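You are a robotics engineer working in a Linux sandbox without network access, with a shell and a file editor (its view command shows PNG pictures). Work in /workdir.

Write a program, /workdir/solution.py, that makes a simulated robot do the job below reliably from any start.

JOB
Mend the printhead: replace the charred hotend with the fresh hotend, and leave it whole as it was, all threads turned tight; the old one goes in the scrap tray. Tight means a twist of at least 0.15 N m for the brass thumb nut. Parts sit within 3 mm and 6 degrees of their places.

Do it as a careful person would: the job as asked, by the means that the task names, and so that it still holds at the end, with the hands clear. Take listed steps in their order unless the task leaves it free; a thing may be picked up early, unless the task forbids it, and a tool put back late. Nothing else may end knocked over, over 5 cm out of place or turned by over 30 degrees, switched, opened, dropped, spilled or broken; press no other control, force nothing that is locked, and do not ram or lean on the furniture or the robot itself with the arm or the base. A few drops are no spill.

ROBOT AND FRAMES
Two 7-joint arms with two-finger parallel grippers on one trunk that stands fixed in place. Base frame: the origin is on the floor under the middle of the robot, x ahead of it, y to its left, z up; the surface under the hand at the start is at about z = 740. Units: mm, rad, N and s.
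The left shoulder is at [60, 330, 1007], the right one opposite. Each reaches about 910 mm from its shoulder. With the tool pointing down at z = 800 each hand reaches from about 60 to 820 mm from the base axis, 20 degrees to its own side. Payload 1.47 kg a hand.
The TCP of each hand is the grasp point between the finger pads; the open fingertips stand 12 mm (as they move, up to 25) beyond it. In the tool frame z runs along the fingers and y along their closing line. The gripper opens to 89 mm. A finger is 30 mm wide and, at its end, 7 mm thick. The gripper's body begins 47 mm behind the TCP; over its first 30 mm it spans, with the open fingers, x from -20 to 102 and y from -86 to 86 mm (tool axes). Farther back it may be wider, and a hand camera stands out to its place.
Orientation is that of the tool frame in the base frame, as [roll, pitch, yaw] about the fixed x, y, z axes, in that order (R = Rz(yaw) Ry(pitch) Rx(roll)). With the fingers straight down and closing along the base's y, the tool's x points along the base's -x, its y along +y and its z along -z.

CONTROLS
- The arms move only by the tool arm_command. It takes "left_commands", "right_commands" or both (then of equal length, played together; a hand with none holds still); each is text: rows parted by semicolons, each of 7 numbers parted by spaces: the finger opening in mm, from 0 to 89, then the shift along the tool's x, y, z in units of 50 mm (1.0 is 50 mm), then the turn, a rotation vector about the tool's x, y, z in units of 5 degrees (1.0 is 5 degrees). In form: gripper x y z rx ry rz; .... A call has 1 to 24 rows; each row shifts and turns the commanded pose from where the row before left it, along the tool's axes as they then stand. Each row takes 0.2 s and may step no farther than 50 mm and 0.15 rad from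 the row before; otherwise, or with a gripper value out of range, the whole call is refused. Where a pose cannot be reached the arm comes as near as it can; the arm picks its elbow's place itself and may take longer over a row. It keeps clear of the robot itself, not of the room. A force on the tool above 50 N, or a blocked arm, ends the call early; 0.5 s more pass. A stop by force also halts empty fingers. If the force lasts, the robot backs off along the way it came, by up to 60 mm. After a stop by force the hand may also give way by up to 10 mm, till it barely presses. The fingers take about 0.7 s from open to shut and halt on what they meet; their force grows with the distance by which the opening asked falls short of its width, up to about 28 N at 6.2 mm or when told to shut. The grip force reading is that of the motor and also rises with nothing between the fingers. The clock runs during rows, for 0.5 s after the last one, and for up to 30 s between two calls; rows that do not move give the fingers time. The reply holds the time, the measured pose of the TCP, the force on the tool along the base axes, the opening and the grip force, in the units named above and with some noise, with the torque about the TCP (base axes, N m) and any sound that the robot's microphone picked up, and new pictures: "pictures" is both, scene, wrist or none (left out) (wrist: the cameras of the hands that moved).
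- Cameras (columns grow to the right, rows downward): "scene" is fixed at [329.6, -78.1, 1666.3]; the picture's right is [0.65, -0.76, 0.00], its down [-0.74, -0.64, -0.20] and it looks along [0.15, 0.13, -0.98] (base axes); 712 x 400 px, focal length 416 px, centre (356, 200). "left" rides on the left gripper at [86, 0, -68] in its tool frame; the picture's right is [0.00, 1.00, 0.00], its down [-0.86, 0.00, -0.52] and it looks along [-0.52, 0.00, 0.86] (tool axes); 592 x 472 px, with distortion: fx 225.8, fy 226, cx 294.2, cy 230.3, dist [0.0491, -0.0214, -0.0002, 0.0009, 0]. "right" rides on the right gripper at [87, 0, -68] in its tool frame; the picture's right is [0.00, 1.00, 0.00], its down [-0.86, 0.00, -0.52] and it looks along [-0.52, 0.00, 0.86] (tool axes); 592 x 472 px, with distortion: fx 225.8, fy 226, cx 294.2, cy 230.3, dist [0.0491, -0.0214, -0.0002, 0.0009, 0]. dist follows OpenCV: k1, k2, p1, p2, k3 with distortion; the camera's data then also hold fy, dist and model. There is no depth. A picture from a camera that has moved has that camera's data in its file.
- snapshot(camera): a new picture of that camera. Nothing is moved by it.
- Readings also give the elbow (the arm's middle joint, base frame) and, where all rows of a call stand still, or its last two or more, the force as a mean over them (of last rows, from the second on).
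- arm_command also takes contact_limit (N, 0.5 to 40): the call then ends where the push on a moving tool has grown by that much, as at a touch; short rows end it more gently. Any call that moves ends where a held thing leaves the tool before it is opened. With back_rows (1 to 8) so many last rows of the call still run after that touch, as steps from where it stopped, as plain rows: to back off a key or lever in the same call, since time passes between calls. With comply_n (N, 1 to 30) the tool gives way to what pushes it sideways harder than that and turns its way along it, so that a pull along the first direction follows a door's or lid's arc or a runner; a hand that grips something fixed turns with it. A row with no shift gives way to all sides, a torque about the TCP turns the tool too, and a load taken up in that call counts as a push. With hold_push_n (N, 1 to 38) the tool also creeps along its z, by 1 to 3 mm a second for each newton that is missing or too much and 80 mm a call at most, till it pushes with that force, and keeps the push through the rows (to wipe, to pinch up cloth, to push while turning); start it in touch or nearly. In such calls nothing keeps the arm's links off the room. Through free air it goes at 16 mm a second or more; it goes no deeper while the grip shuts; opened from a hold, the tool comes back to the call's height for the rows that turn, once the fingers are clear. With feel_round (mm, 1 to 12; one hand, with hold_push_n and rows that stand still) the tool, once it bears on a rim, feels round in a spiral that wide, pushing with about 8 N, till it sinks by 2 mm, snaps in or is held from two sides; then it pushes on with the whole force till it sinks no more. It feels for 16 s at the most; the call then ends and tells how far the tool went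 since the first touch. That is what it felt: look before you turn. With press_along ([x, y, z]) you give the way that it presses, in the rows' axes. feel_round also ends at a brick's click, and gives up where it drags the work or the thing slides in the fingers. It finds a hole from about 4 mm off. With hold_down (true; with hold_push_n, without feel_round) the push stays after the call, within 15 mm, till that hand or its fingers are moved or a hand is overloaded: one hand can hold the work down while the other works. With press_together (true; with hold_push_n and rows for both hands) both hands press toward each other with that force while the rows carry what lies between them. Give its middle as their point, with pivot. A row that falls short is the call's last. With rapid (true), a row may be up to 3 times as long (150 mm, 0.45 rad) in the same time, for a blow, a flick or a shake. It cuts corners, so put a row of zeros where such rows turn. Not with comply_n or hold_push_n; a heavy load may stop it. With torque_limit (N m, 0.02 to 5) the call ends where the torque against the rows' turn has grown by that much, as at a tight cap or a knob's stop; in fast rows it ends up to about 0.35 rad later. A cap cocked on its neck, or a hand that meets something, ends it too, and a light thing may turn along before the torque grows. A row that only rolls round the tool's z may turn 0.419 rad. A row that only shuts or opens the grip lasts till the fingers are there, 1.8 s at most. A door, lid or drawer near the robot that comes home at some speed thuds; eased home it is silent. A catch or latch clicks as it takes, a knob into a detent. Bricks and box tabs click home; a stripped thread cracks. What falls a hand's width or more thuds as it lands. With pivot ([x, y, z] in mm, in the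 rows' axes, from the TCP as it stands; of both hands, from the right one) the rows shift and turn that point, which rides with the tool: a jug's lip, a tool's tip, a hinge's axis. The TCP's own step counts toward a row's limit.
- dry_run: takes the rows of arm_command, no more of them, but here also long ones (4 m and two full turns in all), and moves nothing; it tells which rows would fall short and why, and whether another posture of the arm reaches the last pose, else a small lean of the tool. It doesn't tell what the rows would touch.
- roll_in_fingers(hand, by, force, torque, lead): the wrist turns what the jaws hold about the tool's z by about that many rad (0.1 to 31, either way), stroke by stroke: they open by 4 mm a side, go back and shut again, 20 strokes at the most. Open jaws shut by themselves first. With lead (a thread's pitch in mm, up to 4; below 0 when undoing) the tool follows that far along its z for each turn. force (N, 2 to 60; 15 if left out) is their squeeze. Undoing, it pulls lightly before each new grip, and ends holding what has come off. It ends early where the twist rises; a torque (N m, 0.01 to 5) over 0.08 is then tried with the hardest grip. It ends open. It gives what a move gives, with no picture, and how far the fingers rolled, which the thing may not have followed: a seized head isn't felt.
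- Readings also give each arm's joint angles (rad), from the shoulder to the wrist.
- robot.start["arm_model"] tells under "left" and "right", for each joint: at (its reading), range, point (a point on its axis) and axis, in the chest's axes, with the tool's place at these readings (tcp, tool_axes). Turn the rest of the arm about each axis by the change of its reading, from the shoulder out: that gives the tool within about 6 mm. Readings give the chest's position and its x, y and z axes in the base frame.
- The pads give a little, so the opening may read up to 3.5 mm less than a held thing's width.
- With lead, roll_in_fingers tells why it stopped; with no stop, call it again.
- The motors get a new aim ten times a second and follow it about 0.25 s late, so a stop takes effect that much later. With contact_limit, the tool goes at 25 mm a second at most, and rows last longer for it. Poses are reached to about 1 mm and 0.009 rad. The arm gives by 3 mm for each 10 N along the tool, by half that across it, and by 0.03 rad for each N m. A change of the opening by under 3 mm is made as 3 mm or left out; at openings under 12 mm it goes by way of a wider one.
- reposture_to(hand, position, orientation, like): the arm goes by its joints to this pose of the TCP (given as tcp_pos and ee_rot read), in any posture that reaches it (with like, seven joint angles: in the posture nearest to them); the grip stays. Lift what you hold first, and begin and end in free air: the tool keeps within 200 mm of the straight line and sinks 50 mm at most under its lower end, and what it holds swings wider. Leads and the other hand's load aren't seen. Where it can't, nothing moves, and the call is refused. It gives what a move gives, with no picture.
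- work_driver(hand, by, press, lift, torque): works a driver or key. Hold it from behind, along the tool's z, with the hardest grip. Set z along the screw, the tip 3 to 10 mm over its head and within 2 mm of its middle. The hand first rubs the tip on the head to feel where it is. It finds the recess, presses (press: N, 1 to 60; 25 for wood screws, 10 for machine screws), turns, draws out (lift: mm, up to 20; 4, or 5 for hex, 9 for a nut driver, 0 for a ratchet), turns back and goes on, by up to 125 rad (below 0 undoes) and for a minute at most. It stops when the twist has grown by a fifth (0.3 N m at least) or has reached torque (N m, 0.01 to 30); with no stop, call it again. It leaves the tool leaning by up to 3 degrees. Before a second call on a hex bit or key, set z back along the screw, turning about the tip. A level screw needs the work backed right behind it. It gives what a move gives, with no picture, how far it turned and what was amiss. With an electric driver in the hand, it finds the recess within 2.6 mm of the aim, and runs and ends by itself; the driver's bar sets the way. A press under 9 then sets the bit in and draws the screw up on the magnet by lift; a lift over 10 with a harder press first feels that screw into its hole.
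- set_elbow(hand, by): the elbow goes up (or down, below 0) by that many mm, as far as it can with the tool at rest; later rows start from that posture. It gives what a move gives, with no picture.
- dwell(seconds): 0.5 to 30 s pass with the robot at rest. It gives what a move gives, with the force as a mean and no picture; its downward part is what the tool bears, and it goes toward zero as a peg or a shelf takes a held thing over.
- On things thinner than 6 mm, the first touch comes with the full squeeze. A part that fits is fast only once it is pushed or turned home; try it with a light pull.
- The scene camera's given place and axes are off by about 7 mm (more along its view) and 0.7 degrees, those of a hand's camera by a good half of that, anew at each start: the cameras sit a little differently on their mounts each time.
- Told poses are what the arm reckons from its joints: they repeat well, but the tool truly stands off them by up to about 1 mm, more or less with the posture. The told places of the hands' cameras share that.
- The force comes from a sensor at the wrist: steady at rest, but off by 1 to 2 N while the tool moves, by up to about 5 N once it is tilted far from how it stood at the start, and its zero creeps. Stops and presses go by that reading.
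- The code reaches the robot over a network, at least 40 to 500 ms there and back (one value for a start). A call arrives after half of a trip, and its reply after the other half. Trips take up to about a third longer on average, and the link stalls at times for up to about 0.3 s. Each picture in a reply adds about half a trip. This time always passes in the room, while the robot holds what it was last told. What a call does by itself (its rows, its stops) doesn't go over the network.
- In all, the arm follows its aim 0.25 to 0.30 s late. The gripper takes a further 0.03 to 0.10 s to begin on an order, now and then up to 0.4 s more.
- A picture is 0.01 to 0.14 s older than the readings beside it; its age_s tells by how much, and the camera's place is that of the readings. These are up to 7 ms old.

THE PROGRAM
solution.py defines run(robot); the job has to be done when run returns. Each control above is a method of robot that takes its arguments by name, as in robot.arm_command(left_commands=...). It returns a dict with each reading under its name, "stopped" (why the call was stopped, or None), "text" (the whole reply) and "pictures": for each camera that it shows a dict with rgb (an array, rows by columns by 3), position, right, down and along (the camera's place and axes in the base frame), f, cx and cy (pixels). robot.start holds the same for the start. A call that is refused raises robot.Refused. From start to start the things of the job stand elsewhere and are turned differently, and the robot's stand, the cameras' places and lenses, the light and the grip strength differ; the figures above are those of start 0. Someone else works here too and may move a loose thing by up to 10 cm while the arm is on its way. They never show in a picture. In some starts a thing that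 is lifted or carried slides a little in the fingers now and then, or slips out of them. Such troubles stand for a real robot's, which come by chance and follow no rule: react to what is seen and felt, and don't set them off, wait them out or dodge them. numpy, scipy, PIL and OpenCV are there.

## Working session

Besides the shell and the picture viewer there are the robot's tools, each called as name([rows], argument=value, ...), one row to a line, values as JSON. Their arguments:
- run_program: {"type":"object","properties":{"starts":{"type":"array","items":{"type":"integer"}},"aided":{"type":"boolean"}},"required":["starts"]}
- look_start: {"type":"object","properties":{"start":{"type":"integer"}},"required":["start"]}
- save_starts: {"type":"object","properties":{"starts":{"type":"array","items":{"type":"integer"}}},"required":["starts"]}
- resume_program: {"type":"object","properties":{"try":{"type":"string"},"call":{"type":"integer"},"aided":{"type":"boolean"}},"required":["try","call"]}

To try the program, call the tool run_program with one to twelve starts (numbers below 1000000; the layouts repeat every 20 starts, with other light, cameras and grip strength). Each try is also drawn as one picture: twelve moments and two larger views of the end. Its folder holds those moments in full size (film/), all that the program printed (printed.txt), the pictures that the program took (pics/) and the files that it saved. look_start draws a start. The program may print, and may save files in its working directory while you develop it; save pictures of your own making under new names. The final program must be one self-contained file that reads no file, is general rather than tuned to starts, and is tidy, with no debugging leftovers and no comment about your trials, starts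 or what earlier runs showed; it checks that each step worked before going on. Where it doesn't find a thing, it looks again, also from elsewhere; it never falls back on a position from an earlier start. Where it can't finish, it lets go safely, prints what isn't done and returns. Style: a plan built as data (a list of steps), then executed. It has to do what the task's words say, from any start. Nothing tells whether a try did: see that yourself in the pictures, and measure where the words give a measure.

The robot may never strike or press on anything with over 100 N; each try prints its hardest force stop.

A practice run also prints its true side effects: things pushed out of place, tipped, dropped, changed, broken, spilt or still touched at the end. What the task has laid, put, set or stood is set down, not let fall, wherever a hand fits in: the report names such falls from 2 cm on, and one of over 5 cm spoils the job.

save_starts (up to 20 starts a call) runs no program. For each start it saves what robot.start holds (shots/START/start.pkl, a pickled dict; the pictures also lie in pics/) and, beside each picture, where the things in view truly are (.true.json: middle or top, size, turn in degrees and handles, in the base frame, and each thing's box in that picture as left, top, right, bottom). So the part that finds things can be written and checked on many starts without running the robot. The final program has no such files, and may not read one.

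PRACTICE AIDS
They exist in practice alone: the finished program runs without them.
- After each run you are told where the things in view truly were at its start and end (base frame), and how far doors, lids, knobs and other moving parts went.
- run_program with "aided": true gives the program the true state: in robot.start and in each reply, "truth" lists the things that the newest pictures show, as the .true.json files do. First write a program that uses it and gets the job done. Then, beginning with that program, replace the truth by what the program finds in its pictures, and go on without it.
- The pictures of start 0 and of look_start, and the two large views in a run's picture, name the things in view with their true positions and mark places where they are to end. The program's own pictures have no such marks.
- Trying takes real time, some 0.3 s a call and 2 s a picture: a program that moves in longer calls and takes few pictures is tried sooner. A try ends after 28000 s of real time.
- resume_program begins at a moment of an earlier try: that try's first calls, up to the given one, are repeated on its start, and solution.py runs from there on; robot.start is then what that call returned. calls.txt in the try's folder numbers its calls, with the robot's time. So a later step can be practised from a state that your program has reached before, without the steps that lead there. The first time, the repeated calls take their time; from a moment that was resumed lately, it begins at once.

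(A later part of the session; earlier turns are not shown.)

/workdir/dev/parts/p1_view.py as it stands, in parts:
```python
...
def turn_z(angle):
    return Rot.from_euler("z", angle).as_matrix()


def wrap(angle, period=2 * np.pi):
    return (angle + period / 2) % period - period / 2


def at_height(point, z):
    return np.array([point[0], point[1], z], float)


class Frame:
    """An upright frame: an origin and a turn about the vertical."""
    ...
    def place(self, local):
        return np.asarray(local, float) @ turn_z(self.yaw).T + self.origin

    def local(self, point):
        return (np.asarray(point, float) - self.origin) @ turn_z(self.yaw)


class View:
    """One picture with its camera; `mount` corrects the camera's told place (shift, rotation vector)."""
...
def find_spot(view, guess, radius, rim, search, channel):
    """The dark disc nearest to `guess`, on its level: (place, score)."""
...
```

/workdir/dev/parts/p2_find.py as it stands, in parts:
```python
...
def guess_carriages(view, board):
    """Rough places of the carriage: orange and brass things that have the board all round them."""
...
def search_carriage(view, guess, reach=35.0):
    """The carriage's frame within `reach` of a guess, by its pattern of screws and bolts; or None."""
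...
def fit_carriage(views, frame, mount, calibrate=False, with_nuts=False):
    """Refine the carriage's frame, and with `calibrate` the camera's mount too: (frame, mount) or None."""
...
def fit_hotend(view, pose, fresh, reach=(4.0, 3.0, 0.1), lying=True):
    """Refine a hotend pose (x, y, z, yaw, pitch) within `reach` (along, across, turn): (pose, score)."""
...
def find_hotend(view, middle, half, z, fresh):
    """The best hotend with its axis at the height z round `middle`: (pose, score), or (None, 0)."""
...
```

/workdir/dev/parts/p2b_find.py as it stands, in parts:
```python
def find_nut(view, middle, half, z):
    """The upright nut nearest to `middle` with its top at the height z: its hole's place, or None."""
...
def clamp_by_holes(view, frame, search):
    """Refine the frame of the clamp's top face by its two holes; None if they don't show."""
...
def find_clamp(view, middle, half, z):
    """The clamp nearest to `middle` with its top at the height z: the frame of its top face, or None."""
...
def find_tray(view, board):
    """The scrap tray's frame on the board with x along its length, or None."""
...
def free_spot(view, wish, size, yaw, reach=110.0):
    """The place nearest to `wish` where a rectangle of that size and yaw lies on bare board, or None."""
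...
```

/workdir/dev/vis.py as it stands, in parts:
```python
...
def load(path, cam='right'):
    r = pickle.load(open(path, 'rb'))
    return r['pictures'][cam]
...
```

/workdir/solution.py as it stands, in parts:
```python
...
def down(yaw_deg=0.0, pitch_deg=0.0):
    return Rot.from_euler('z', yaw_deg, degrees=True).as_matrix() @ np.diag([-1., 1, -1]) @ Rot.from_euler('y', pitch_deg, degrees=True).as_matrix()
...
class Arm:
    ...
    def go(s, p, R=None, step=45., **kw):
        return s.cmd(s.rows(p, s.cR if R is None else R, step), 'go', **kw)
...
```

```bash
cd /workdir/dev; ls ../runs/006_start1/pics | head -8 | tr '\n' ' '; df -h /workdir | tail -1
cat > parts/p3_hand.py <<'E'
# ---------------------------------------------------------------------------
# Moving a hand
# ---------------------------------------------------------------------------

UP = np.array([0.0, 0.0, 1.0])
OPEN = 89.0
WRIST_LIMIT = 2.85                   # how far the last joint is used, either way
FAST_ROLL = 0.415                    # per row


class Trouble(Exception):
    """Something went otherwise than the step needs."""


def pointing_down(yaw):
    """Tool axes with the fingers down; the camera then looks along the level direction `yaw`."""
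    return turn_z(yaw) @ np.diag([-1.0, 1.0, -1.0])


class Hand:
    """One arm with its fingers pointing down.  Every move starts from the measured pose."""

    def __init__(self, robot, side):
        self.robot, self.side = robot, side
        self.sign = 1.0 if side == "left" else -1.0
        self.jaws = OPEN             # opening asked
        self.load = None             # the part in the fingers
        self.mount = np.zeros(6)     # correction of the camera's told place
        self.carriage = None         # the carriage's frame as this hand sees it
        self.yaw, self.wrist = 0.0, robot.start[f"{side}_joint angles"][6]
        self.read(robot.start)

    def read(self, reply):
        def reading(name):
            return np.array(reply[f"{self.side}_{name}"], float)

        self.position, self.opening = reading("tcp_pos"), float(reading("opening"))
        self.axes = Rot.from_euler("xyz", reading("ee_rot")).as_matrix()
        self.force, self.twist = reading("contact_force"), reading("ft_torque")[2]
        wrist = reading("joint angles")[6]
        expected = self.yaw + self.sign * (wrist - self.wrist)
        self.yaw = expected + wrap(np.arctan2(-self.axes[1, 0], -self.axes[0, 0]) - expected)
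        self.wrist = wrist

    def look(self):
        return View(self.robot.snapshot(camera=self.side)["pictures"][self.side], self.mount)

    def yaw_range(self):
        """The least and the greatest yaw that the wrist allows about here."""
        middle = self.yaw - self.sign * self.wrist
        return middle - WRIST_LIMIT, middle + WRIST_LIMIT

    def facing(self, yaw, period=2 * np.pi):
        """The yaw like `yaw`, give or take whole periods, that suits the wrist best."""
        low, high = self.yaw_range()
        middle = (low + high) / 2
        return float(np.clip(middle + wrap(yaw - middle, period), low, high))

    def row(self, shift=(0.0, 0.0, 0.0), turn=(0.0, 0.0, 0.0)):
        return " ".join(f"{value:.5f}" for value in (self.jaws, *np.divide(shift, 50.0), *np.degrees(turn) / 5.0))

    def roll_rows(self, yaw_change, step=FAST_ROLL):
        count = int(np.ceil(abs(yaw_change) / step))
        return [self.row(turn=(0.0, 0.0, -yaw_change / count)) for _ in range(count)]

    def shift_rows(self, shift, step):
        count = max(1, int(np.ceil(np.linalg.norm(shift) / step)))
        return [self.row(self.axes.T @ shift / count)] * count

    def play(self, rows, **guards):
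        """Play rows; True if one of the guards ended them."""
        for first in range(0, len(rows), 24):
            reply = self.robot.arm_command(**{f"{self.side}_commands": "; ".join(rows[first:first + 24])}, **guards)
            self.read(reply)
            stopped = reply["stopped"] or ""
            if self.load and self.jaws == 0.0 and (self.opening < 8.0 or "left the tool" in stopped):
                part, self.load = self.load, None
                part.place = self.position.copy()
                raise Trouble(f"the {part.name} slipped out of the fingers")
            if "out of reach" in reply["text"]:
                raise Trouble(f"a pose is out of the {self.side} arm's reach")
            if stopped and (not guards or "passed its limit" in stopped):
                raise Trouble(f"the {self.side} hand was stopped: {stopped}")
            if stopped:
                return True
        return False

    def move(self, target, yaw=None, step=40.0, **guards):
        """Turn to `yaw`, then go straight to `target`."""
        yaw = self.yaw if yaw is None else yaw
        rows, axes = [], self.axes
        if abs(yaw - self.yaw) > 0.25:
            rows, axes = self.roll_rows(yaw - self.yaw), axes @ turn_z(self.yaw - yaw)
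        shift = np.asarray(target, float) - self.position
        turn = Rot.from_matrix(axes.T @ pointing_down(yaw)).as_rotvec()
        count = int(np.ceil(max(np.linalg.norm(shift) / step, np.linalg.norm(turn) / 0.14, 1.0)))
        for _ in range(count):
            rows.append(self.row(axes.T @ shift / count, turn / count))
            axes = axes @ Rot.from_rotvec(turn / count).as_matrix()
        return self.play(rows, **guards)

    def settle(self, target, yaw=None, within=0.3):
        """Move, and correct what the arm has missed."""
        yaw = self.yaw if yaw is None else yaw
        for _ in range(4):
            miss = self.position - target
            if np.linalg.norm(miss * [1.0, 1.0, 0.5]) < within and abs(self.yaw - yaw) < 0.006:
                return
            self.move(target, yaw, step=25.0)

    def rise(self, z, step=20.0):
        if z > self.position[2]:
            self.play(self.shift_rows(UP * (z - self.position[2]), step))

    def feel_down(self, z, limit=3.0, step=2.0):
        """Go straight down to the height z; True if something is touched on the way."""
        return self.play(self.shift_rows(UP * (z - self.position[2]), step), contact_limit=limit)

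    def set_jaws(self, opening):
        self.jaws = opening
        self.play([self.row()])
E
cat > parts/p4_steps.py <<'E'
# ---------------------------------------------------------------------------
# Parts and grips
# ---------------------------------------------------------------------------

Grip = namedtuple("Grip", "width opening above")   # above: TCP over the part's underside (hotend: its axis)
NUT_GRIP = Grip(NUT_WIDTH, 36.0, 28.0)
CLAMP_GRIP = Grip(CLAMP_LENGTH, 80.0, 23.0)
HEATER_GRIP = Grip(2 * HEATER_RADIUS, 27.0, 18.0)
SINK_GRIP = Grip(2 * SINK_RADIUS, 33.0, 16.0)
HEATER_GRIP_X = -28.0                # where the TCP is on the hotend
FINGER_REACH = 24.6                  # fingertips beyond the TCP, nearly shut
CARRY = 90.0                         # TCP over the board: any held part clears the studs
TIGHT = 0.24                         # N m, well over the 0.15 that counts as tight
THREAD_LENGTH = 6.0


class Part:
    def __init__(self, name, stud=0.0, fitted=True):
        self.name, self.stud, self.fitted = name, stud, fitted
        self.place = None            # where it was last seen or left


def grasp(hand, part, point, yaw, grip):
    """Come down on `point` from above and shut; False if the fingers meet something on the way."""
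    hand.jaws = grip.opening
    hand.settle(point + 22.0 * UP, yaw)
    if hand.feel_down(point[2], step=4.0):
        hand.rise(point[2] + 30.0)
        return False
    hand.settle(point, yaw, within=0.5)
    hand.set_jaws(0.0)
    if not -3.5 < hand.opening - grip.width < 2.0:
        hand.set_jaws(grip.opening)
        raise Trouble(f"the fingers did not get the {part.name}")
    hand.load = part
    return True


def release(hand, opening):
    hand.load.place, hand.load = hand.position.copy(), None
    hand.set_jaws(opening)


def carry(hand, point, yaw=None):
    height = hand.carriage.origin[2] + CARRY
    hand.rise(height, step=10.0)
    hand.move(at_height(point, height), yaw, step=25.0)


def set_down(hand, point, yaw, opening):
    """Carry the held part over `point`, lower it till it stands, and let go."""
    carry(hand, point, yaw)
    if hand.feel_down(point[2] + 6.0, step=5.0) and hand.position[2] > point[2] + 9.0:
        raise Trouble(f"something is in the way of the {hand.load.name}")
    if hand.position[2] > point[2] + 4.0 and not hand.feel_down(point[2] - 6.0):
        raise Trouble(f"the {hand.load.name} found nothing to stand on")
    release(hand, opening)
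    hand.rise(hand.carriage.origin[2] + CARRY)


def view_from(hand, point, yaw, height, back=20.0):
    """A picture from over `point`, with the fingers beyond it and out of the way."""
    hand.rise(hand.carriage.origin[2] + CARRY)
    target = at_height(point, hand.carriage.origin[2] + height) + turn_z(yaw) @ [back, 0.0, 0.0]
    hand.move(target, yaw)
    return hand.look()


def update_carriage(hand):
    """Look at the carriage from where the hand is: it has some play in its frame."""
    view = hand.look()
    fit = fit_carriage([view], hand.carriage, hand.mount)
    if fit is None:
        raise Trouble("the carriage does not show where it was")
    hand.carriage = fit[0]
    return view


def behind(hand):
    """The yaw at which the camera is over the motor and looks at the studs."""
    return hand.facing(hand.carriage.yaw + np.pi)


def parking_place(hand, wish, size):
    hand.jaws = OPEN
    frame = hand.carriage
    view = view_from(hand, frame.place([-30.0, wish[1] / 2, 0.0]), hand.facing(frame.yaw + hand.sign * 0.2), 170.0, 0.0)
    spot = free_spot(view, frame.place([*wish, 0.0]), size, frame.yaw)
    if spot is None:
        raise Trouble("there is no free place on the board")
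    return spot


# ---------------------------------------------------------------------------
# Steps
# ---------------------------------------------------------------------------

def stand_aside(hand, _=None):
    hand.rise(BOARD_HEIGHT + 170.0, step=40.0)
    hand.move([400.0, hand.sign * 360.0, 1020.0], hand.facing(hand.sign * np.pi / 2))


def survey(hand, nut):
    """Find the carriage, learn how this hand's camera sits, and feel the carriage's height."""
    hand.jaws, frame = OPEN, None
    for camera in (hand.side, "scene", "left" if hand.side == "right" else "right"):
        for guess in guess_carriages(View(hand.robot.snapshot(camera=camera)["pictures"][camera]), BOARD_HEIGHT)[:2]:
            if frame is None:
                hand.rise(BOARD_HEIGHT + 170.0)
                hand.move(guess + [15.0, 0.0, 170.0], hand.facing(hand.sign * 0.2))
                frame = search_carriage(hand.look(), guess)
        if frame:
            break
    else:
        hand.move([500.0, hand.sign * 100.0, 1020.0], hand.facing(hand.sign * 0.2))
        raise Trouble("the carriage is not to be seen")
    views = []
    for yaw in hand.sign * (0.2 + np.arange(4) * np.pi / 2):
        hand.move(frame.place([15.0, 0.0, 102.0]) + turn_z(yaw) @ [25.0, 0.0, 0.0], yaw)
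        views.append(hand.look())
    fit = fit_carriage(views, frame, np.zeros(6), calibrate=True, with_nuts=True)
    if fit is None:
        raise Trouble("the pictures of the carriage do not agree")
    frame, hand.jaws = fit[0], 15.0
    top = frame.place([0.0, nut.stud, NUT_TOP + FINGER_REACH])
    hand.move(top + 24.0 * UP, hand.facing(frame.yaw, np.pi))
    if not hand.feel_down(top[2] - 14.0):
        raise Trouble(f"the {nut.name} was not felt")
    frame.origin[2] += hand.position[2] - top[2]
    hand.rise(frame.origin[2] + CARRY + 5.0)
    hand.carriage, hand.mount = fit_carriage(views, frame, fit[1], calibrate=True, with_nuts=True) or fit


def comes_free(hand):
    """Pull lightly on the held nut; True if it follows."""
    height = hand.position[2]
    hand.play(hand.shift_rows(3.5 * UP, 3.5) + [hand.row()])
    return hand.position[2] - height > 2.0


def regrip_nut(hand, point, yaw):
    """Open, turn the wrist back round the nut, and shut on it again."""
    hand.set_jaws(NUT_GRIP.opening)
    hand.move(point, yaw)
    hand.settle(point, within=0.6)
    hand.set_jaws(0.0)
    if abs(hand.opening - NUT_WIDTH) > 3.0:
        raise Trouble("the fingers are not on the nut")


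def remove_nut(hand, nut):
    spot = parking_place(hand, (-100.0, 115.0 + nut.stud * 1.1), (40.0, 56.0))
    view_from(hand, hand.carriage.origin, behind(hand), 105.0)
    update_carriage(hand)
    point = hand.carriage.place([0.0, nut.stud, NUT_SEAT + NUT_GRIP.above])
    hand.jaws = NUT_GRIP.opening
    hand.move(point + 30.0 * UP)
    low, high = hand.yaw_range()
    if not grasp(hand, nut, point, low, NUT_GRIP):
        raise Trouble(f"the fingers do not get round the {nut.name}")
    risen = 0.0
    while True:
        hand.play(hand.roll_rows(high - low))
        risen += PITCH * (high - low) / (2 * np.pi)
        if risen > THREAD_LENGTH - 0.5 and comes_free(hand):
            break
        if risen > THREAD_LENGTH + 4.0:
            raise Trouble(f"the {nut.name} does not come off")
        regrip_nut(hand, point + min(risen, THREAD_LENGTH) * UP, low)
    nut.fitted = False
    set_down(hand, spot + NUT_GRIP.above * UP, hand.facing(hand.carriage.yaw, np.pi), NUT_GRIP.opening)


def remove_clamp(hand, clamp):
    spot = parking_place(hand, (-100.0, 0.0), (36.0, 110.0))
    view_from(hand, hand.carriage.origin, behind(hand), 105.0)
    update_carriage(hand)
    if not grasp(hand, clamp, hand.carriage.place([0.0, 0.0, SEAT_Z + CLAMP_GRIP.above]), behind(hand), CLAMP_GRIP):
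        raise Trouble("the fingers do not get round the clamp")
    clamp.fitted = False
    set_down(hand, spot + CLAMP_GRIP.above * UP, behind(hand), CLAMP_GRIP.opening)


def scrap_hotend(hand, hotend):
    hand.jaws = OPEN
    board = hand.carriage.origin[2]
    tray = find_tray(view_from(hand, hand.carriage.place([0.0, 110.0, 0.0]), behind(hand), 190.0, 0.0), board)
    if tray is None:
        raise Trouble("the scrap tray is not to be seen")
    view_from(hand, hand.carriage.origin, behind(hand), 105.0)
    update_carriage(hand)
    point = hand.carriage.place([SEAT_X + HEATER_GRIP_X, 0.0, SEAT_Z + HEATER_GRIP.above])
    if not grasp(hand, hotend, point, behind(hand), HEATER_GRIP):
        raise Trouble("the fingers do not get round the charred hotend")
    hotend.fitted = False
    yaw = hand.facing(tray.yaw, np.pi)
    point = tray.origin + turn_z(yaw) @ [-HEATER_GRIP_X - 5.0, 0.0, TRAY_FLOOR + SINK_RADIUS + HEATER_GRIP.above]
    set_down(hand, point, yaw, HEATER_GRIP.opening)


def locate_hotend(hand, hotend, fresh):
    """The pose of a hotend that lies on the board, seen from near and twice alike."""
    frame = hand.carriage
    z, hand.jaws = frame.origin[2] + SINK_RADIUS, OPEN
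    stands = [frame.place([-20.0, y, 0.0]) for y in (-170.0, -60.0, -260.0, 80.0)]
    pose = None
    for stand in ([] if hotend.place is None else [hotend.place]) + stands:
        pose, score = find_hotend(view_from(hand, stand, hand.facing(frame.yaw + hand.sign * 0.2), 150.0), stand, 200.0, z, fresh)
        if score > 0.4:
            break
    else:
        raise Trouble(f"the {hotend.name} is not to be seen")
    for _ in range(8):
        hotend.place = pose[:3]
        seen, score = find_hotend(view_from(hand, pose[:3], hand.facing(pose[3] + np.pi), CARRY, 60.0), pose[:3], 130.0, z, fresh)
        if score < 0.4:
            break
        if np.linalg.norm(seen[:3] - pose[:3]) < 1.5:
            return seen
        pose = seen
    raise Trouble(f"the {hotend.name} does not stay in sight")


def fit_fresh_hotend(hand, hotend):
    pose = locate_hotend(hand, hotend, True)
    lying = Frame(pose[:3], pose[3])
    yaw = hand.facing(lying.yaw + np.pi)
    if abs(wrap(yaw - lying.yaw - np.pi)) > 0.1 or not grasp(hand, hotend, lying.place([HEATER_GRIP_X, 0.0, HEATER_GRIP.above]), yaw, HEATER_GRIP):
        spot = hand.carriage.place([-60.0, -200.0, 0.0])
        if not grasp(hand, hotend, lying.place([5.0, 0.0, SINK_GRIP.above]), hand.facing(lying.yaw, np.pi), SINK_GRIP):
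            raise Trouble("no room")
        set_down(hand, spot + (SINK_RADIUS + SINK_GRIP.above) * UP, hand.yaw + wrap(hand.carriage.yaw - lying.yaw) * 0, SINK_GRIP.opening)
        raise Trouble("moved")
    seat = np.array([SEAT_X + HEATER_GRIP_X, 0.0, SEAT_Z + HEATER_GRIP.above])
    carry(hand, hand.carriage.place(seat), behind(hand))
    view = update_carriage(hand)
    expected = hand.position + turn_z(hand.yaw) @ [HEATER_GRIP_X, 0.0, -HEATER_GRIP.above]
    pose, score = fit_hotend(view, [*expected, hand.yaw + np.pi, 0.0], True)
    free, free_score = fit_hotend(view, pose, True, lying=False)
    note("held hotend", (pose[:3] - expected) @ turn_z(hand.yaw), np.degrees(wrap(pose[3] - hand.yaw - np.pi)), score, (free[:3] - expected) @ turn_z(hand.yaw), np.degrees(free[4]), free_score)  #DEV
    held = Frame(pose[:3], pose[3])
    yaw = hand.yaw + wrap(hand.carriage.yaw - held.yaw)
    point = hand.carriage.place(held.local(hand.position) + [SEAT_X, 0.0, SEAT_Z])
    hand.settle(point + 16.0 * UP, yaw)
    touched = hand.feel_down(point[2] - 4.0)
    note("hotend seat", touched, hand.position - point)  #DEV
    if not touched or hand.position[2] > point[2] + 3.0:
        raise Trouble("the hotend does not go into its seat")
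    release(hand, HEATER_GRIP.opening)
    hand.jaws = HEATER_GRIP.opening
    hand.rise(hand.carriage.origin[2] + CARRY)
    view = hand.look()
    pose, score = fit_hotend(view, [*hand.carriage.place([SEAT_X, 0.0, SEAT_Z]), hand.carriage.yaw, 0.0], True)
    note("seated hotend", hand.carriage.local(pose[:3]), np.degrees(wrap(pose[3] - hand.carriage.yaw)), score)  #DEV
    hotend.fitted = True


def fit_clamp(hand, clamp):
    hand.jaws = OPEN
    top = hand.carriage.origin[2] + CLAMP_HEIGHT
    lying = find_clamp(view_from(hand, clamp.place, behind(hand), CARRY), clamp.place, 120.0, top)
    if lying is None:
        raise Trouble("the clamp is not to be seen")
    if not grasp(hand, clamp, lying.place([0.0, 0.0, CLAMP_GRIP.above - CLAMP_HEIGHT]), hand.facing(lying.yaw, np.pi), CLAMP_GRIP):
        raise Trouble("the fingers do not get round the clamp")
    below = hand.position[2] - top
    carry(hand, hand.carriage.origin, behind(hand))
    view = update_carriage(hand)
    held = clamp_by_holes(view, Frame(hand.position - below * UP, hand.yaw), 5.0)
    if held is None:
        raise Trouble("the clamp sits askew in the fingers")
    note("held clamp", held.local(hand.position), np.degrees(wrap(held.yaw - hand.yaw)))  #DEV
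    turn = wrap(hand.carriage.yaw - held.yaw, np.pi)
    point = hand.carriage.place([0.0, 0.0, NUT_SEAT]) + turn_z(turn) @ (hand.position - held.origin)
    hand.settle(point + (STUD_TOP - SEAT_Z + 4.0) * UP, hand.yaw + turn)
    touched = hand.feel_down(point[2] - 4.0)
    note("clamp seat", touched, hand.position - point)  #DEV
    if not touched or hand.position[2] > point[2] + 3.0:
        raise Trouble("the clamp does not go down on its studs")
    release(hand, CLAMP_GRIP.opening)
    hand.rise(hand.carriage.origin[2] + CARRY)
    clamp.fitted = True


def fit_nut(hand, nut):
    hand.jaws = OPEN
    top = hand.carriage.origin[2] + NUT_HEIGHT
    hole = find_nut(view_from(hand, nut.place, behind(hand), CARRY), nut.place, 120.0, top)
    if hole is None:
        raise Trouble(f"the {nut.name} is not to be seen")
    if not grasp(hand, nut, hole + (NUT_GRIP.above - NUT_HEIGHT) * UP, behind(hand), NUT_GRIP):
        raise Trouble(f"the fingers do not get round the {nut.name}")
    below = hand.position[2] - top
    carry(hand, hand.carriage.place([0.0, nut.stud, 0.0]), behind(hand))
    view = update_carriage(hand)
    hole, score = find_spot(view, hand.position - below * UP, NUT_HOLE, 3.0, 6.0, redness)
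    note("held nut", (hole - hand.position) @ turn_z(hand.yaw), score)  #DEV
    point = hand.carriage.place([0.0, nut.stud, NUT_TOP + THREAD_LENGTH]) + hand.position - hole
    hand.settle(point + (STUD_TOP - NUT_SEAT - THREAD_LENGTH + 4.0) * UP)
    touched = hand.feel_down(point[2] - 4.0)
    note("nut on stud", touched, hand.position - point)  #DEV
    if not touched or hand.position[2] > point[2] + 3.5:
        raise Trouble(f"the {nut.name} does not go on its stud")
    release(hand, NUT_GRIP.opening)
    nut.fitted = True


def tighten_nut(hand, nut):
    point = hand.carriage.place([0.0, nut.stud, NUT_SEAT + THREAD_LENGTH + NUT_GRIP.above])
    low, high = hand.yaw_range()
    sunk = 0.0
    while sunk < THREAD_LENGTH + 3.0:
        regrip_nut(hand, point - min(sunk, THREAD_LENGTH) * UP, high)
        idle = hand.twist
        fast = sunk < THREAD_LENGTH - 1.2
        hand.play(hand.shift_rows(-1.2 * UP, 2.0))
        if hand.play(hand.roll_rows(low - high, FAST_ROLL if fast else 0.14), torque_limit=0.08):
            break
        sunk += PITCH * (high - low) / (2 * np.pi)
    note("seated after", sunk * 2 * np.pi + high - hand.yaw, hand.twist - idle)  #DEV
    for _ in range(12):
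        if abs(hand.twist - idle) > TIGHT:
            break
        hand.play(hand.roll_rows(-0.04) + [hand.row()])
    hand.set_jaws(NUT_GRIP.opening)
    hand.rise(hand.carriage.origin[2] + CARRY)
E
cat > parts/p5_plan.py <<'E'
# ---------------------------------------------------------------------------
# The plan
# ---------------------------------------------------------------------------

Step = namedtuple("Step", "title action hand part")


def build_plan(robot):
    left, right = Hand(robot, "left"), Hand(robot, "right")
    left_nut, right_nut = Part("left thumb nut", STUD_Y), Part("right thumb nut", -STUD_Y)
    clamp, charred, fresh = Part("clamp"), Part("charred hotend"), Part("fresh hotend", fitted=False)
    return [
        Step("clear the left hand", stand_aside, left, None),
        Step("find the printhead with the right hand", survey, right, right_nut),
        Step("take off the right thumb nut", remove_nut, right, right_nut),
        Step("clear the right hand", stand_aside, right, None),
        Step("find the printhead with the left hand", survey, left, left_nut),
        Step("take off the left thumb nut", remove_nut, left, left_nut),
        Step("take off the clamp", remove_clamp, left, clamp),
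        Step("lay the charred hotend in the scrap tray", scrap_hotend, left, charred),
        Step("clear the left hand", stand_aside, left, None),
        Step("seat the fresh hotend", fit_fresh_hotend, right, fresh),
        Step("put the clamp back", fit_clamp, right, clamp),
        Step("put the right thumb nut on its stud", fit_nut, right, right_nut),
        Step("tighten the right thumb nut", tighten_nut, right, right_nut),
        Step("clear the right hand", stand_aside, right, None),
        Step("put the left thumb nut on its stud", fit_nut, left, left_nut),
        Step("tighten the left thumb nut", tighten_nut, left, left_nut),
        Step("clear the left hand", stand_aside, left, None),
    ]


def run(robot):
    plan = build_plan(robot)
    plan = dev_start(robot, plan)  #DEV
    for number, step in enumerate(plan):
        for attempt in range(3):
            dev_step(step)  #DEV
            try:
                step.action(step.hand, step.part)
                break
            except Trouble as trouble:
                print(f"{step.title}: {trouble}")
                note("TROUBLE", trouble)  #DEV
                if step.hand.load or step.action is not fit_fresh_hotend:
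                    return
        else:
            return
    print("done")
E
cat > hooks.py <<'E'
# ---- dev hooks ----
import pickle, base64, time
np.set_printoptions(precision=2, suppress=True, linewidth=200)
DEV = dict(log=None, calls=0, t=0.0, pics=0, plan=None, truth=None)
RESUME = None
def note(*a):
    if DEV['log'] is None: DEV['log'] = open('log.txt', 'w')
    print('#', *[round(x, 3) if isinstance(x, float) else x for x in a], file=DEV['log'], flush=True)
SHORT = {'brass thumb nut': 'nut', 'hotend clamp': 'clamp', 'fresh hotend': 'fresh', 'charred hotend': 'char', 'scrap tray': 'tray', 'printhead carriage': 'car'}
class Spy:
    def __init__(s, robot): s.r, s.start, s.Refused = robot, robot.start, robot.Refused
    def __getattr__(s, name):
        def call(**kw):
            rep = getattr(s.r, name)(**kw); DEV['calls'] += 1
            if name == 'snapshot':
                tr = ' '.join(f"{SHORT[x['name']]}{[int(v) for v in x['centre']]}y{x['yaw']:.0f}t{x['tilt']}".replace(' ', '') for x in rep.get('truth') or [] if x['name'] in SHORT)
                DEV['pics'] += 1
                note(DEV['calls'], 'look', DEV['pics'], kw['camera'], tr)
                return rep
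            h = 'left' if 'left_commands' in kw or kw.get('hand') == 'left' else 'right'
            rows = kw.get(h + '_commands', '').split(';')
            extra = [l[:130] for l in rep['text'].split('\n') if not l.startswith(('left_', 'right_', 'chest', 't:', 'right joints', 'left joints', 'stops so far'))]
            extra = ['TOUCH' if 'as much as was asked' in l and 'force' in l else l for l in extra]
            R = Rot.from_euler('xyz', rep[h + '_ee_rot']).as_matrix()
            print(DEV['calls'], '%.1f' % rep['t'], h[0], len(rows), 'g%s' % rows[0].split('.')[0].strip(), rep[h + '_tcp_pos'], 'y%.1f' % np.degrees(np.arctan2(-R[1, 0], -R[0, 0])), 'j%.2f' % rep[h + '_joint angles'][6],
                  'F', rep[h + '_contact_force'], 'T', rep[h + '_ft_torque'][2], 'o', rep[h + '_opening'], *[f'{k}={v}' for k, v in kw.items() if 'commands' not in k], *extra, file=DEV['log'], flush=True)
            DEV['t'] = rep['t']
            return rep
        return call
def dev_state(plan):
    hands = {s.hand.side: dict(mount=s.hand.mount.tolist(), carriage=s.hand.carriage and (s.hand.carriage.origin.tolist(), s.hand.carriage.yaw), yaw=float(s.hand.yaw), wrist=float(s.hand.wrist), jaws=float(s.hand.jaws)) for s in plan}
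    parts = {s.part.name: {k: (v.tolist() if isinstance(v, np.ndarray) else v) for k, v in vars(s.part).items()} for s in plan if s.part}
    return dict(hands=hands, parts=parts)
def dev_start(robot, plan):
    note('start'); DEV['plan'] = plan
    spy = Spy(robot)
    for s in plan: s.hand.robot = spy
    if RESUME:
        DEV['calls'] = RESUME['calls']
        for s in plan:
            d = RESUME['hands'][s.hand.side]
            s.hand.mount, s.hand.carriage, s.hand.yaw, s.hand.wrist, s.hand.jaws = np.array(d['mount']), d['carriage'] and Frame(*d['carriage']), d['yaw'], d['wrist'], d['jaws']
            if s.part: vars(s.part).update({k: (np.array(v) if isinstance(v, list) else v) for k, v in RESUME['parts'][s.part.name].items()})
        return plan[RESUME['index']:RESUME.get('stop')]
    return plan
def dev_step(step):
    index = [s is step for s in DEV['plan']].index(True)
    note('STEP', index, step.title, 'after call', DEV['calls'], 't', DEV['t'])
    with open('states.txt', 'a') as f: print(repr(dict(dev_state(DEV['plan']), index=index, calls=DEV['calls'])), file=f)
E
cat > build.py <<'E'
"""build.py [final] | [resume RUNDIR INDEX [STOP]] | [extra=FILE]"""
import sys, glob, re
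HEAD = '''"""Mend the printhead: swap the charred hotend for the fresh one and close the printhead again."""

from collections import namedtuple

import cv2
import numpy as np
from scipy import ndimage
from scipy.optimize import least_squares
from scipy.spatial.transform import Rotation as Rot
'''
args = [a for a in sys.argv[1:] if not a.startswith('extra=')]
src = '\n\n'.join([HEAD] + [open(f).read() for f in sorted(glob.glob('/workdir/dev/parts/p*.py'))])
if args[:1] == ['final']:
    src = ''.join(l for l in src.splitlines(True) if '#DEV' not in l)
else:
    src += '\n\n' + open('/workdir/dev/hooks.py').read()
    if args[:1] == ['resume']:
        st = [s for s in map(eval, open(f'/workdir/runs/{args[1]}/states.txt')) if s['index'] == int(args[2])][0]
        if len(args) > 3: st['stop'] = int(args[3])
        src += f'\nRESUME = {st!r}\n'; print('resume at call', st['calls'])
    for a in sys.argv[1:]:
        if a.startswith('extra='): src += '\n' + open(a[6:]).read()
open('/workdir/solution.py', 'w').write(src); compile(src, 'solution.py', 'exec'); print(len(src.splitlines()), 'lines')
E
python3 build.py; python3 -m pyflakes ../solution.py 2>&1 | head
```

```text
000_left.json 000_left.png 000_right.json 000_right.png 000_scene.json 000_scene.png 002_left.json 002_left.png /dev/vda        252G  1.9G   80G   3% /
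980 lines
python3.13: No module named pyflakes
```

run_program(starts=[0,2,4,12,14], aided=true)

```text
start 0: the program ran to its end; ended at 334 s after 193 calls; force stops 0; side effects: ph fresh is still touched; picture: runs/007_start0/film.png
truly, at the start (base frame, mm): fresh hotend middle [492.0, -155.0, 760.0], turned -132.0 degrees; hotend clamp middle [540.0, 20.0, 783.0], turned -90.0 degrees; brass thumb nut middle [540.0, 47.0, 797.0], turned -90.0 degrees; brass thumb nut middle [540.0, -7.0, 797.0], turned -90.0 degrees; charred hotend middle [516.0, 20.0, 776.0], turned -90.0 degrees; scrap top [540.0, 210.0, 753.0], turned -90.0 degrees; scrap tray middle [540.0, 210.0, 761.0], turned -90.0 degrees; printhead carriage middle [540.0, 20.0, 776.0], turned -90.0 degrees; printhead service board middle [540.0, 20.0, 752.0], turned -90.0 degrees; printhead leaflet middle [805.0, 20.0, 873.0], turned -90.0 degrees
truly, at the end (base frame, mm): fresh hotend middle [516.0, 19.0, 819.0], turned -89.0 degrees; hotend clamp middle [441.0, 20.0, 756.0], turned -90.0 degrees; brass thumb nut middle [440.0, 166.0, 756.0], turned -78.0 degrees; brass thumb nut middle [441.0, 105.0, 756.0], turned -172.0 degrees; charred hotend middle [547.0, 208.0, 764.0], turned -90.0 degrees; scrap top [540.0, 210.0, 753.0], turned -90.0 degrees; printhead carriage middle [540.0, 20.0, 776.0], turned -90.0 degrees; printhead service board middle [540.0, 20.0, 752.0], turned -90.0 degrees; scrap tray middle [540.0, 210.0, 761.0], turned -90.0 degrees; printhead leaflet middle [805.0, 20.0, 873.0], turned -90.0 degrees
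seat the fresh hotend: the carriage does not show where it was

start 2: the program ran to its end; ended at 325 s after 190 calls; force stops 0; side effects: ph fresh is still touched; picture: runs/007_start2/film.png
truly, at the start (base frame, mm): fresh hotend middle [488.0, -199.0, 760.0], turned -152.0 degrees; hotend clamp middle [540.0, -30.0, 783.0], turned -90.0 degrees; brass thumb nut middle [540.0, -3.0, 797.0], turned -90.0 degrees; brass thumb nut middle [540.0, -57.0, 797.0], turned -90.0 degrees; charred hotend middle [516.0, -30.0, 776.0], turned -90.0 degrees; scrap top [540.0, 160.0, 753.0], turned -90.0 degrees; scrap tray middle [540.0, 160.0, 761.0], turned -90.0 degrees; printhead carriage middle [540.0, -30.0, 776.0], turned -90.0 degrees; printhead service board middle [540.0, -30.0, 752.0], turned -90.0 degrees
truly, at the end (base frame, mm): fresh hotend middle [515.0, -31.0, 781.0], turned -90.0 degrees; hotend clamp middle [441.0, -30.0, 756.0], turned -90.0 degrees; brass thumb nut middle [441.0, 115.0, 756.0], turned -107.0 degrees; brass thumb nut middle [440.0, 53.0, 756.0], turned -121.0 degrees; charred hotend middle [546.0, 158.0, 764.0], turned -90.0 degrees; scrap top [540.0, 160.0, 753.0], turned -90.0 degrees; printhead carriage middle [540.0, -30.0, 776.0], turned -90.0 degrees; printhead service board middle [540.0, -30.0, 752.0], turned -90.0 degrees; scrap tray middle [540.0, 160.0, 761.0], turned -90.0 degrees; printhead leaflet middle [846.0, -80.0, 873.0], turned -89.0 degrees
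seat the fresh hotend: the hotend does not go into its seat

start 4: the program ran to its end; ended at 295 s after 179 calls; force stops 0; side effects: ph fresh is still touched; picture: runs/007_start4/film.png
truly, at the start (base frame, mm): fresh hotend middle [551.0, -218.0, 760.0], turned 135.0 degrees; hotend clamp middle [540.0, 20.0, 783.0], turned -90.0 degrees; brass thumb nut middle [540.0, 47.0, 797.0], turned -90.0 degrees; brass thumb nut middle [540.0, -7.0, 797.0], turned -90.0 degrees; charred hotend middle [516.0, 20.0, 776.0], turned -90.0 degrees; scrap top [540.0, 210.0, 753.0], turned -90.0 degrees; scrap tray middle [540.0, 210.0, 761.0], turned -90.0 degrees; printhead carriage middle [540.0, 20.0, 776.0], turned -90.0 degrees; printhead service board middle [540.0, 20.0, 752.0], turned -90.0 degrees
truly, at the end (base frame, mm): fresh hotend middle [513.0, 20.0, 822.0], turned -90.0 degrees; hotend clamp middle [439.0, 19.0, 756.0], turned -90.0 degrees; brass thumb nut middle [439.0, 164.0, 756.0], turned -133.0 degrees; brass thumb nut middle [440.0, 105.0, 756.0], turned -127.0 degrees; charred hotend middle [547.0, 211.0, 764.0], turned -89.0 degrees; scrap top [540.0, 210.0, 753.0], turned -90.0 degrees; printhead carriage middle [540.0, 20.0, 776.0], turned -90.0 degrees; printhead service board middle [540.0, 20.0, 752.0], turned -90.0 degrees; scrap tray middle [540.0, 210.0, 761.0], turned -90.0 degrees; printhead leaflet middle [847.0, -41.0, 873.0], turned -89.0 degrees
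seat the fresh hotend: the carriage does not show where it was

start 12: the program ran to its end; ended at 393 s after 194 calls; force stops 0; side effects: none; picture: runs/007_start12/film.png
truly, at the start (base frame, mm): fresh hotend middle [515.0, -195.0, 760.0], turned -55.0 degrees; hotend clamp middle [590.0, 20.0, 783.0], turned -90.0 degrees; brass thumb nut middle [590.0, 47.0, 797.0], turned -90.0 degrees; brass thumb nut middle [590.0, -7.0, 797.0], turned -90.0 degrees; charred hotend middle [566.0, 20.0, 776.0], turned -90.0 degrees; scrap top [590.0, 210.0, 753.0], turned -90.0 degrees; scrap tray middle [590.0, 210.0, 761.0], turned -90.0 degrees; printhead carriage middle [590.0, 20.0, 776.0], turned -90.0 degrees; printhead service board middle [590.0, 20.0, 752.0], turned -90.0 degrees
truly, at the end (base frame, mm): fresh hotend middle [566.0, 20.0, 776.0], turned -90.0 degrees; hotend clamp middle [490.0, 20.0, 756.0], turned -90.0 degrees; brass thumb nut middle [488.0, 163.0, 756.0], turned -122.0 degrees; brass thumb nut middle [493.0, 106.0, 756.0], turned -142.0 degrees; charred hotend middle [597.0, 208.0, 764.0], turned -90.0 degrees; scrap top [590.0, 210.0, 753.0], turned -90.0 degrees; printhead carriage middle [590.0, 20.0, 776.0], turned -90.0 degrees; printhead service board middle [590.0, 20.0, 752.0], turned -90.0 degrees; scrap tray middle [590.0, 210.0, 761.0], turned -90.0 degrees; printhead leaflet middle [855.0, 20.0, 873.0], turned -90.0 degrees
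put the clamp back: the clamp is not to be seen

start 14: the program ran to its end; ended at 126 s after 67 calls; force stops 0; side effects: none; picture: runs/007_start14/film.png
truly, at the start (base frame, mm): fresh hotend middle [596.0, -259.0, 760.0], turned 90.0 degrees; hotend clamp middle [640.0, -30.0, 783.0], turned -90.0 degrees; brass thumb nut middle [640.0, -3.0, 797.0], turned -90.0 degrees; brass thumb nut middle [640.0, -57.0, 797.0], turned -90.0 degrees; charred hotend middle [616.0, -30.0, 776.0], turned -90.0 degrees; scrap top [640.0, 160.0, 753.0], turned -90.0 degrees; scrap tray middle [640.0, 160.0, 761.0], turned -90.0 degrees; printhead carriage middle [640.0, -30.0, 776.0], turned -90.0 degrees; printhead service board middle [640.0, -30.0, 752.0], turned -90.0 degrees
truly, at the end (base frame, mm): fresh hotend middle [596.0, -259.0, 760.0], turned 90.0 degrees; scrap top [640.0, 160.0, 753.0], turned -90.0 degrees; scrap tray middle [640.0, 160.0, 761.0], turned -90.0 degrees; printhead carriage middle [640.0, -30.0, 776.0], turned -90.0 degrees; printhead service board middle [640.0, -30.0, 752.0], turned -90.0 degrees
find the printhead with the left hand: the carriage is not to be seen
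```

```bash
cd /workdir/runs; for s in 0 2 4 12; do echo "== $s"; sed -n '/STEP 9/,$p' 007_start$s/log.txt | sed -E 's/ (nut|clamp|char|tray|car)\[[^ ]*//g' | cut -c1-150 | grep -E "^#" ; done; echo; tail -22 007_start14/log.txt | cut -c1-120
```

```text
== 0
# STEP 9 seat the fresh hotend after call 180 t 311.7
# 182 look 26 right fresh[492,-155,760]y-132t0
# 184 look 27 right fresh[492,-155,760]y-132t0
# 193 look 28 right fresh[516,19,819]y-89t3
# TROUBLE the carriage does not show where it was
== 2
# STEP 9 seat the fresh hotend after call 172 t 297.6
# 174 look 26 right fresh[488,-199,760]y-152t0
# 176 look 27 right fresh[488,-199,760]y-152t0
# 185 look 28 right fresh[516,-31,820]y-90t1
# held hotend [0.5  0.25 0.  ] 0.516 0.643 [0.05 0.25 0.35] -1.375 0.65
# hotend seat True [-0.9   0.23  4.1 ]
# TROUBLE the hotend does not go into its seat
== 4
# STEP 9 seat the fresh hotend after call 166 t 274.4
# 168 look 26 right fresh[551,-218,760]y135t0
# 170 look 27 right fresh[551,-218,760]y135t0
# 179 look 28 right fresh[513,20,822]y-90t1
# TROUBLE the carriage does not show where it was
== 12
# STEP 9 seat the fresh hotend after call 167 t 346.7
# 169 look 26 right fresh[515,-195,760]y-55t0
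# 171 look 27 right fresh[515,-195,760]y-55t0
# 184 look 28 right fresh[567,20,820]y-89t1
# held hotend [-0.65  0.2   0.  ] 0.63 0.537 [ 2.4   0.13 -3.05] 2.406 0.558
# hotend seat True [ 0.58 -0.24  0.1 ]
# 192 look 29 right fresh[566,20,776]y-90t0
# seated hotend [-24.05   0.35  27.  ] -1.547 0.517
# STEP 10 put the clamp back after call 192 t 389.7
# 194 look 30 right fresh[566,20,776]y-90t0
# TROUBLE the clamp is not to be seen

49 89.5 r 1 g0 [639.4, -56.7, 823.9] y14.8 j2.77 F [0.5, -2.8, 0.1] T -0.03 o 24.8
50 93.1 r 14 g0 [639.2, -56.4, 824.6] y-18.3 j-2.78 F [2.0, -2.5, 2.3] T -0.02 o 24.8
51 94.2 r 1 g36 [639.4, -56.0, 823.4] y-18.3 j-2.78 F [-0.7, -0.4, 0.1] T 0.0 o 36.0
52 98.1 r 15 g36 [638.9, -56.1, 824.0] y14.4 j2.78 F [0.1, -0.9, 0.4] T 0.0 o 36.0
53 99.4 r 1 g0 [639.2, -56.7, 824.2] y14.4 j2.78 F [0.1, -2.0, 0.4] T 0.0 o 24.4
54 102.9 r 14 g0 [639.1, -56.0, 824.9] y-18.6 j-2.77 F [-0.5, -1.6, 2.8] T 0.0 o 24.4
55 104.8 r 2 g0 [638.7, -55.9, 827.1] y-18.8 j-2.77 F [0.2, -0.3, -0.5] T 0.0 o 24.4
56 106.0 r 2 g0 [638.2, -56.6, 840.2] y-18.8 j-2.76 F [-0.5, -0.3, -0.4] T -0.01 o 24.4
57 109.3 r 13 g0 [538.9, 56.5, 839.3] y-179.8 j0.13 F [0.2, -0.9, -0.4] T 0.01 o 24.4
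58 112.4 r 12 g0 [539.1, 55.4, 783.2] y-179.8 j0.10 F [-0.5, 0.0, 0.1] T 0.0 o 24.4 contact_limit=3.0
59 114.0 r 6 g0 [539.5, 55.7, 779.0] y-179.8 j0.10 F [-0.4, 0.0, 0.4] T 0.0 o 24.4 contact_limit=3.0 TOUCH
60 115.1 r 1 g36 [539.4, 55.7, 778.9] y-179.8 j0.10 F [-0.2, -0.4, 0.3] T 0.0 o 35.6
61 116.7 r 4 g36 [539.5, 55.9, 839.8] y-179.7 j0.13 F [0.2, 0.2, 0.9] T 0.0 o 35.6
# STEP 3 clear the right hand after call 61 t 116.7
62 117.8 r 2 g36 [538.9, 56.2, 918.8] y-179.7 j0.18 F [-0.1, 0.2, -0.4] T -0.01 o 35.6
63 121.7 r 16 g36 [398.4, -360.8, 1019.9] y-90.1 j-2.07 F [-0.2, -0.4, 0.6] T 0.0 o 35.6
# STEP 4 find the printhead with the left hand after call 63 t 121.7
# 64 look 10 left fresh[596,-259,760]y90t0 clamp[640,-30,783]y-90t0 nut[640,-3,797]y-90t0 nut[539,56,756]y-125t0 char[61
# 65 look 11 scene fresh[596,-259,760]y90t0 clamp[640,-30,783]y-90t0 nut[640,-3,797]y-90t0 nut[539,56,756]y-125t0 char[6
# 66 look 12 right fresh[596,-259,760]y90t0 tray[640,160,761]y-90t0
67 125.5 l 11 g89 [500.9, 99.3, 1019.2] y11.7 j-2.48 F [0.2, 0.1, 0.3] T -0.01 o 88.8
# TROUBLE the carriage is not to be seen
```

```bash
cd /workdir/runs; sed -n '/STEP 2/,/STEP 3/p' 007_start2/log.txt | cut -c1-130 | sed -n '1,24p;38,60p'; ls 007_start2/pics | tail -5
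```

```text
# STEP 2 take off the right thumb nut after call 15 t 20.1
16 23.5 r 10 g89 [510.6, 10.1, 919.7] y-22.9 j-2.44 F [0.2, -0.3, 0.2] T -0.01 o 88.8
# 17 look 7 right fresh[488,-199,760]y-152t0 clamp[540,-30,783]y-90t0 nut[540,-3,797]y-90t0 nut[540,-57,797]y-90t0 char[516,-30,77
18 26.2 r 9 g89 [520.6, -29.9, 853.3] y-179.6 j-0.05 F [0.0, 0.1, -0.1] T -0.02 o 88.8
# 19 look 8 right fresh[488,-199,760]y-152t0 clamp[540,-30,783]y-90t0 nut[540,-3,797]y-90t0 nut[540,-57,797]y-90t0 char[516,-30,77
# 20 look 9 right fresh[488,-199,760]y-152t0 clamp[540,-30,783]y-90t0 nut[540,-3,797]y-90t0 nut[540,-57,797]y-90t0 char[516,-30,77
21 28.2 r 1 g36 [540.2, -58.6, 849.3] y-179.4 j-0.11 F [0.1, 0.1, 0.1] T -0.02 o 35.6
22 30.7 r 9 g36 [540.2, -57.9, 840.2] y10.9 j2.75 F [-0.3, -0.2, -0.1] T 0.0 o 35.6
23 31.6 r 1 g36 [540.4, -58.0, 839.9] y11.5 j2.75 F [0.0, 0.0, 0.1] T -0.02 o 35.6
24 32.5 r 1 g36 [540.2, -58.9, 840.2] y11.5 j2.75 F [0.0, 0.3, 0.2] T -0.01 o 35.6
25 33.4 r 1 g36 [540.1, -59.0, 840.1] y11.0 j2.75 F [-0.3, 0.2, -0.1] T -0.02 o 35.6
26 35.3 r 6 g36 [540.1, -58.4, 818.9] y11.0 j2.75 F [-0.3, 0.1, 0.3] T -0.01 o 35.6 contact_limit=3.0
27 36.4 r 1 g0 [539.9, -57.6, 818.7] y11.0 j2.75 F [-0.4, 2.4, 0.4] T 0.05 o 24.4
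28 39.9 r 14 g0 [539.9, -57.2, 819.7] y-22.2 j-2.71 F [0.2, 3.2, 2.6] T -0.03 o 24.8
29 41.0 r 1 g36 [540.0, -58.4, 818.8] y-22.1 j-2.72 F [-0.2, 0.2, 0.1] T -0.02 o 35.6
30 44.7 r 15 g36 [540.4, -58.6, 819.3] y10.9 j2.75 F [-0.1, -0.3, -0.4] T 0.0 o 35.6
31 45.8 r 1 g0 [539.9, -57.6, 819.4] y11.0 j2.75 F [0.0, 1.1, 0.0] T -0.01 o 24.8
32 49.3 r 14 g0 [539.8, -57.3, 820.2] y-22.1 j-2.72 F [-1.4, 3.5, 3.9] T -0.03 o 24.8
33 51.2 r 1 g36 [539.8, -57.4, 820.1] y-21.8 j-2.73 F [-0.1, 0.0, 0.1] T -0.01 o 36.1
34 54.9 r 15 g36 [540.5, -59.1, 819.5] y10.7 j2.75 F [-0.1, 0.1, 0.0] T 0.0 o 36.1
35 55.8 r 1 g36 [540.4, -59.1, 819.6] y10.8 j2.75 F [-0.1, 0.0, 0.1] T 0.0 o 36.1
36 56.7 r 1 g36 [539.7, -58.0, 820.7] y10.8 j2.75 F [-0.1, 0.1, 0.3] T -0.01 o 36.1
37 57.6 r 1 g36 [540.7, -57.9, 819.6] y10.3 j2.76 F [-0.1, 0.2, -0.1] T -0.01 o 36.1
38 58.5 r 1 g36 [539.8, -57.8, 820.7] y10.8 j2.75 F [0.0, 0.2, -0.1] T 0.0 o 36.1
52 90.3 r 1 g0 [540.0, -57.6, 821.8] y10.4 j2.75 F [-0.7, 2.5, 0.3] T -0.01 o 24.8
53 93.8 r 14 g0 [540.4, -57.6, 822.5] y-22.7 j-2.72 F [-2.9, 2.7, 2.6] T -0.03 o 24.8
54 95.3 r 1 g36 [540.4, -57.6, 822.5] y-22.5 j-2.73 F [0.0, 0.1, 0.4] T -0.01 o 36.1
55 99.0 r 15 g36 [540.2, -59.1, 822.9] y10.7 j2.75 F [0.1, 0.4, 0.3] T -0.02 o 36.1
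56 99.9 r 1 g36 [540.4, -59.0, 824.0] y10.8 j2.74 F [0.1, 0.4, 0.5] T -0.01 o 36.1
57 100.8 r 1 g36 [540.5, -58.3, 823.8] y10.9 j2.75 F [-0.1, 0.0, 0.3] T -0.01 o 36.1
58 101.9 r 1 g0 [540.4, -57.7, 824.1] y10.9 j2.75 F [-0.1, 2.1, 0.5] T -0.03 o 24.8
59 105.4 r 14 g0 [540.5, -58.1, 824.6] y-22.5 j-2.73 F [-0.8, 1.2, 3.3] T -0.03 o 24.8
60 106.5 r 2 g0 [540.2, -58.1, 826.8] y-22.6 j-2.72 F [0.3, 1.1, -0.4] T -0.02 o 24.8
61 107.6 r 2 g0 [540.3, -58.3, 839.7] y-22.6 j-2.71 F [-0.2, 0.2, -0.6] T 0.0 o 24.8
62 111.1 r 14 g0 [440.4, 53.0, 839.3] y-180.0 j0.12 F [0.1, 0.1, -0.1] T -0.02 o 24.8
63 114.2 r 12 g0 [439.5, 52.6, 782.1] y-180.0 j0.09 F [0.0, 0.4, -0.4] T -0.01 o 24.8 contact_limit=3.0
64 115.8 r 6 g0 [439.6, 53.7, 778.6] y-180.0 j0.09 F [0.1, 0.3, 0.2] T 0.0 o 24.8 contact_limit=3.0 TOUCH
65 116.8 r 1 g36 [439.6, 53.7, 778.6] y-180.0 j0.09 F [0.1, 0.1, 0.3] T -0.01 o 35.6
66 118.3 r 4 g36 [439.4, 53.2, 839.5] y-180.0 j0.12 F [-0.3, 0.4, 0.3] T -0.02 o 35.6
# STEP 3 clear the right hand after call 66 t 118.3
209_right.png
211_right.json
211_right.png
220_right.json
220_right.png
```

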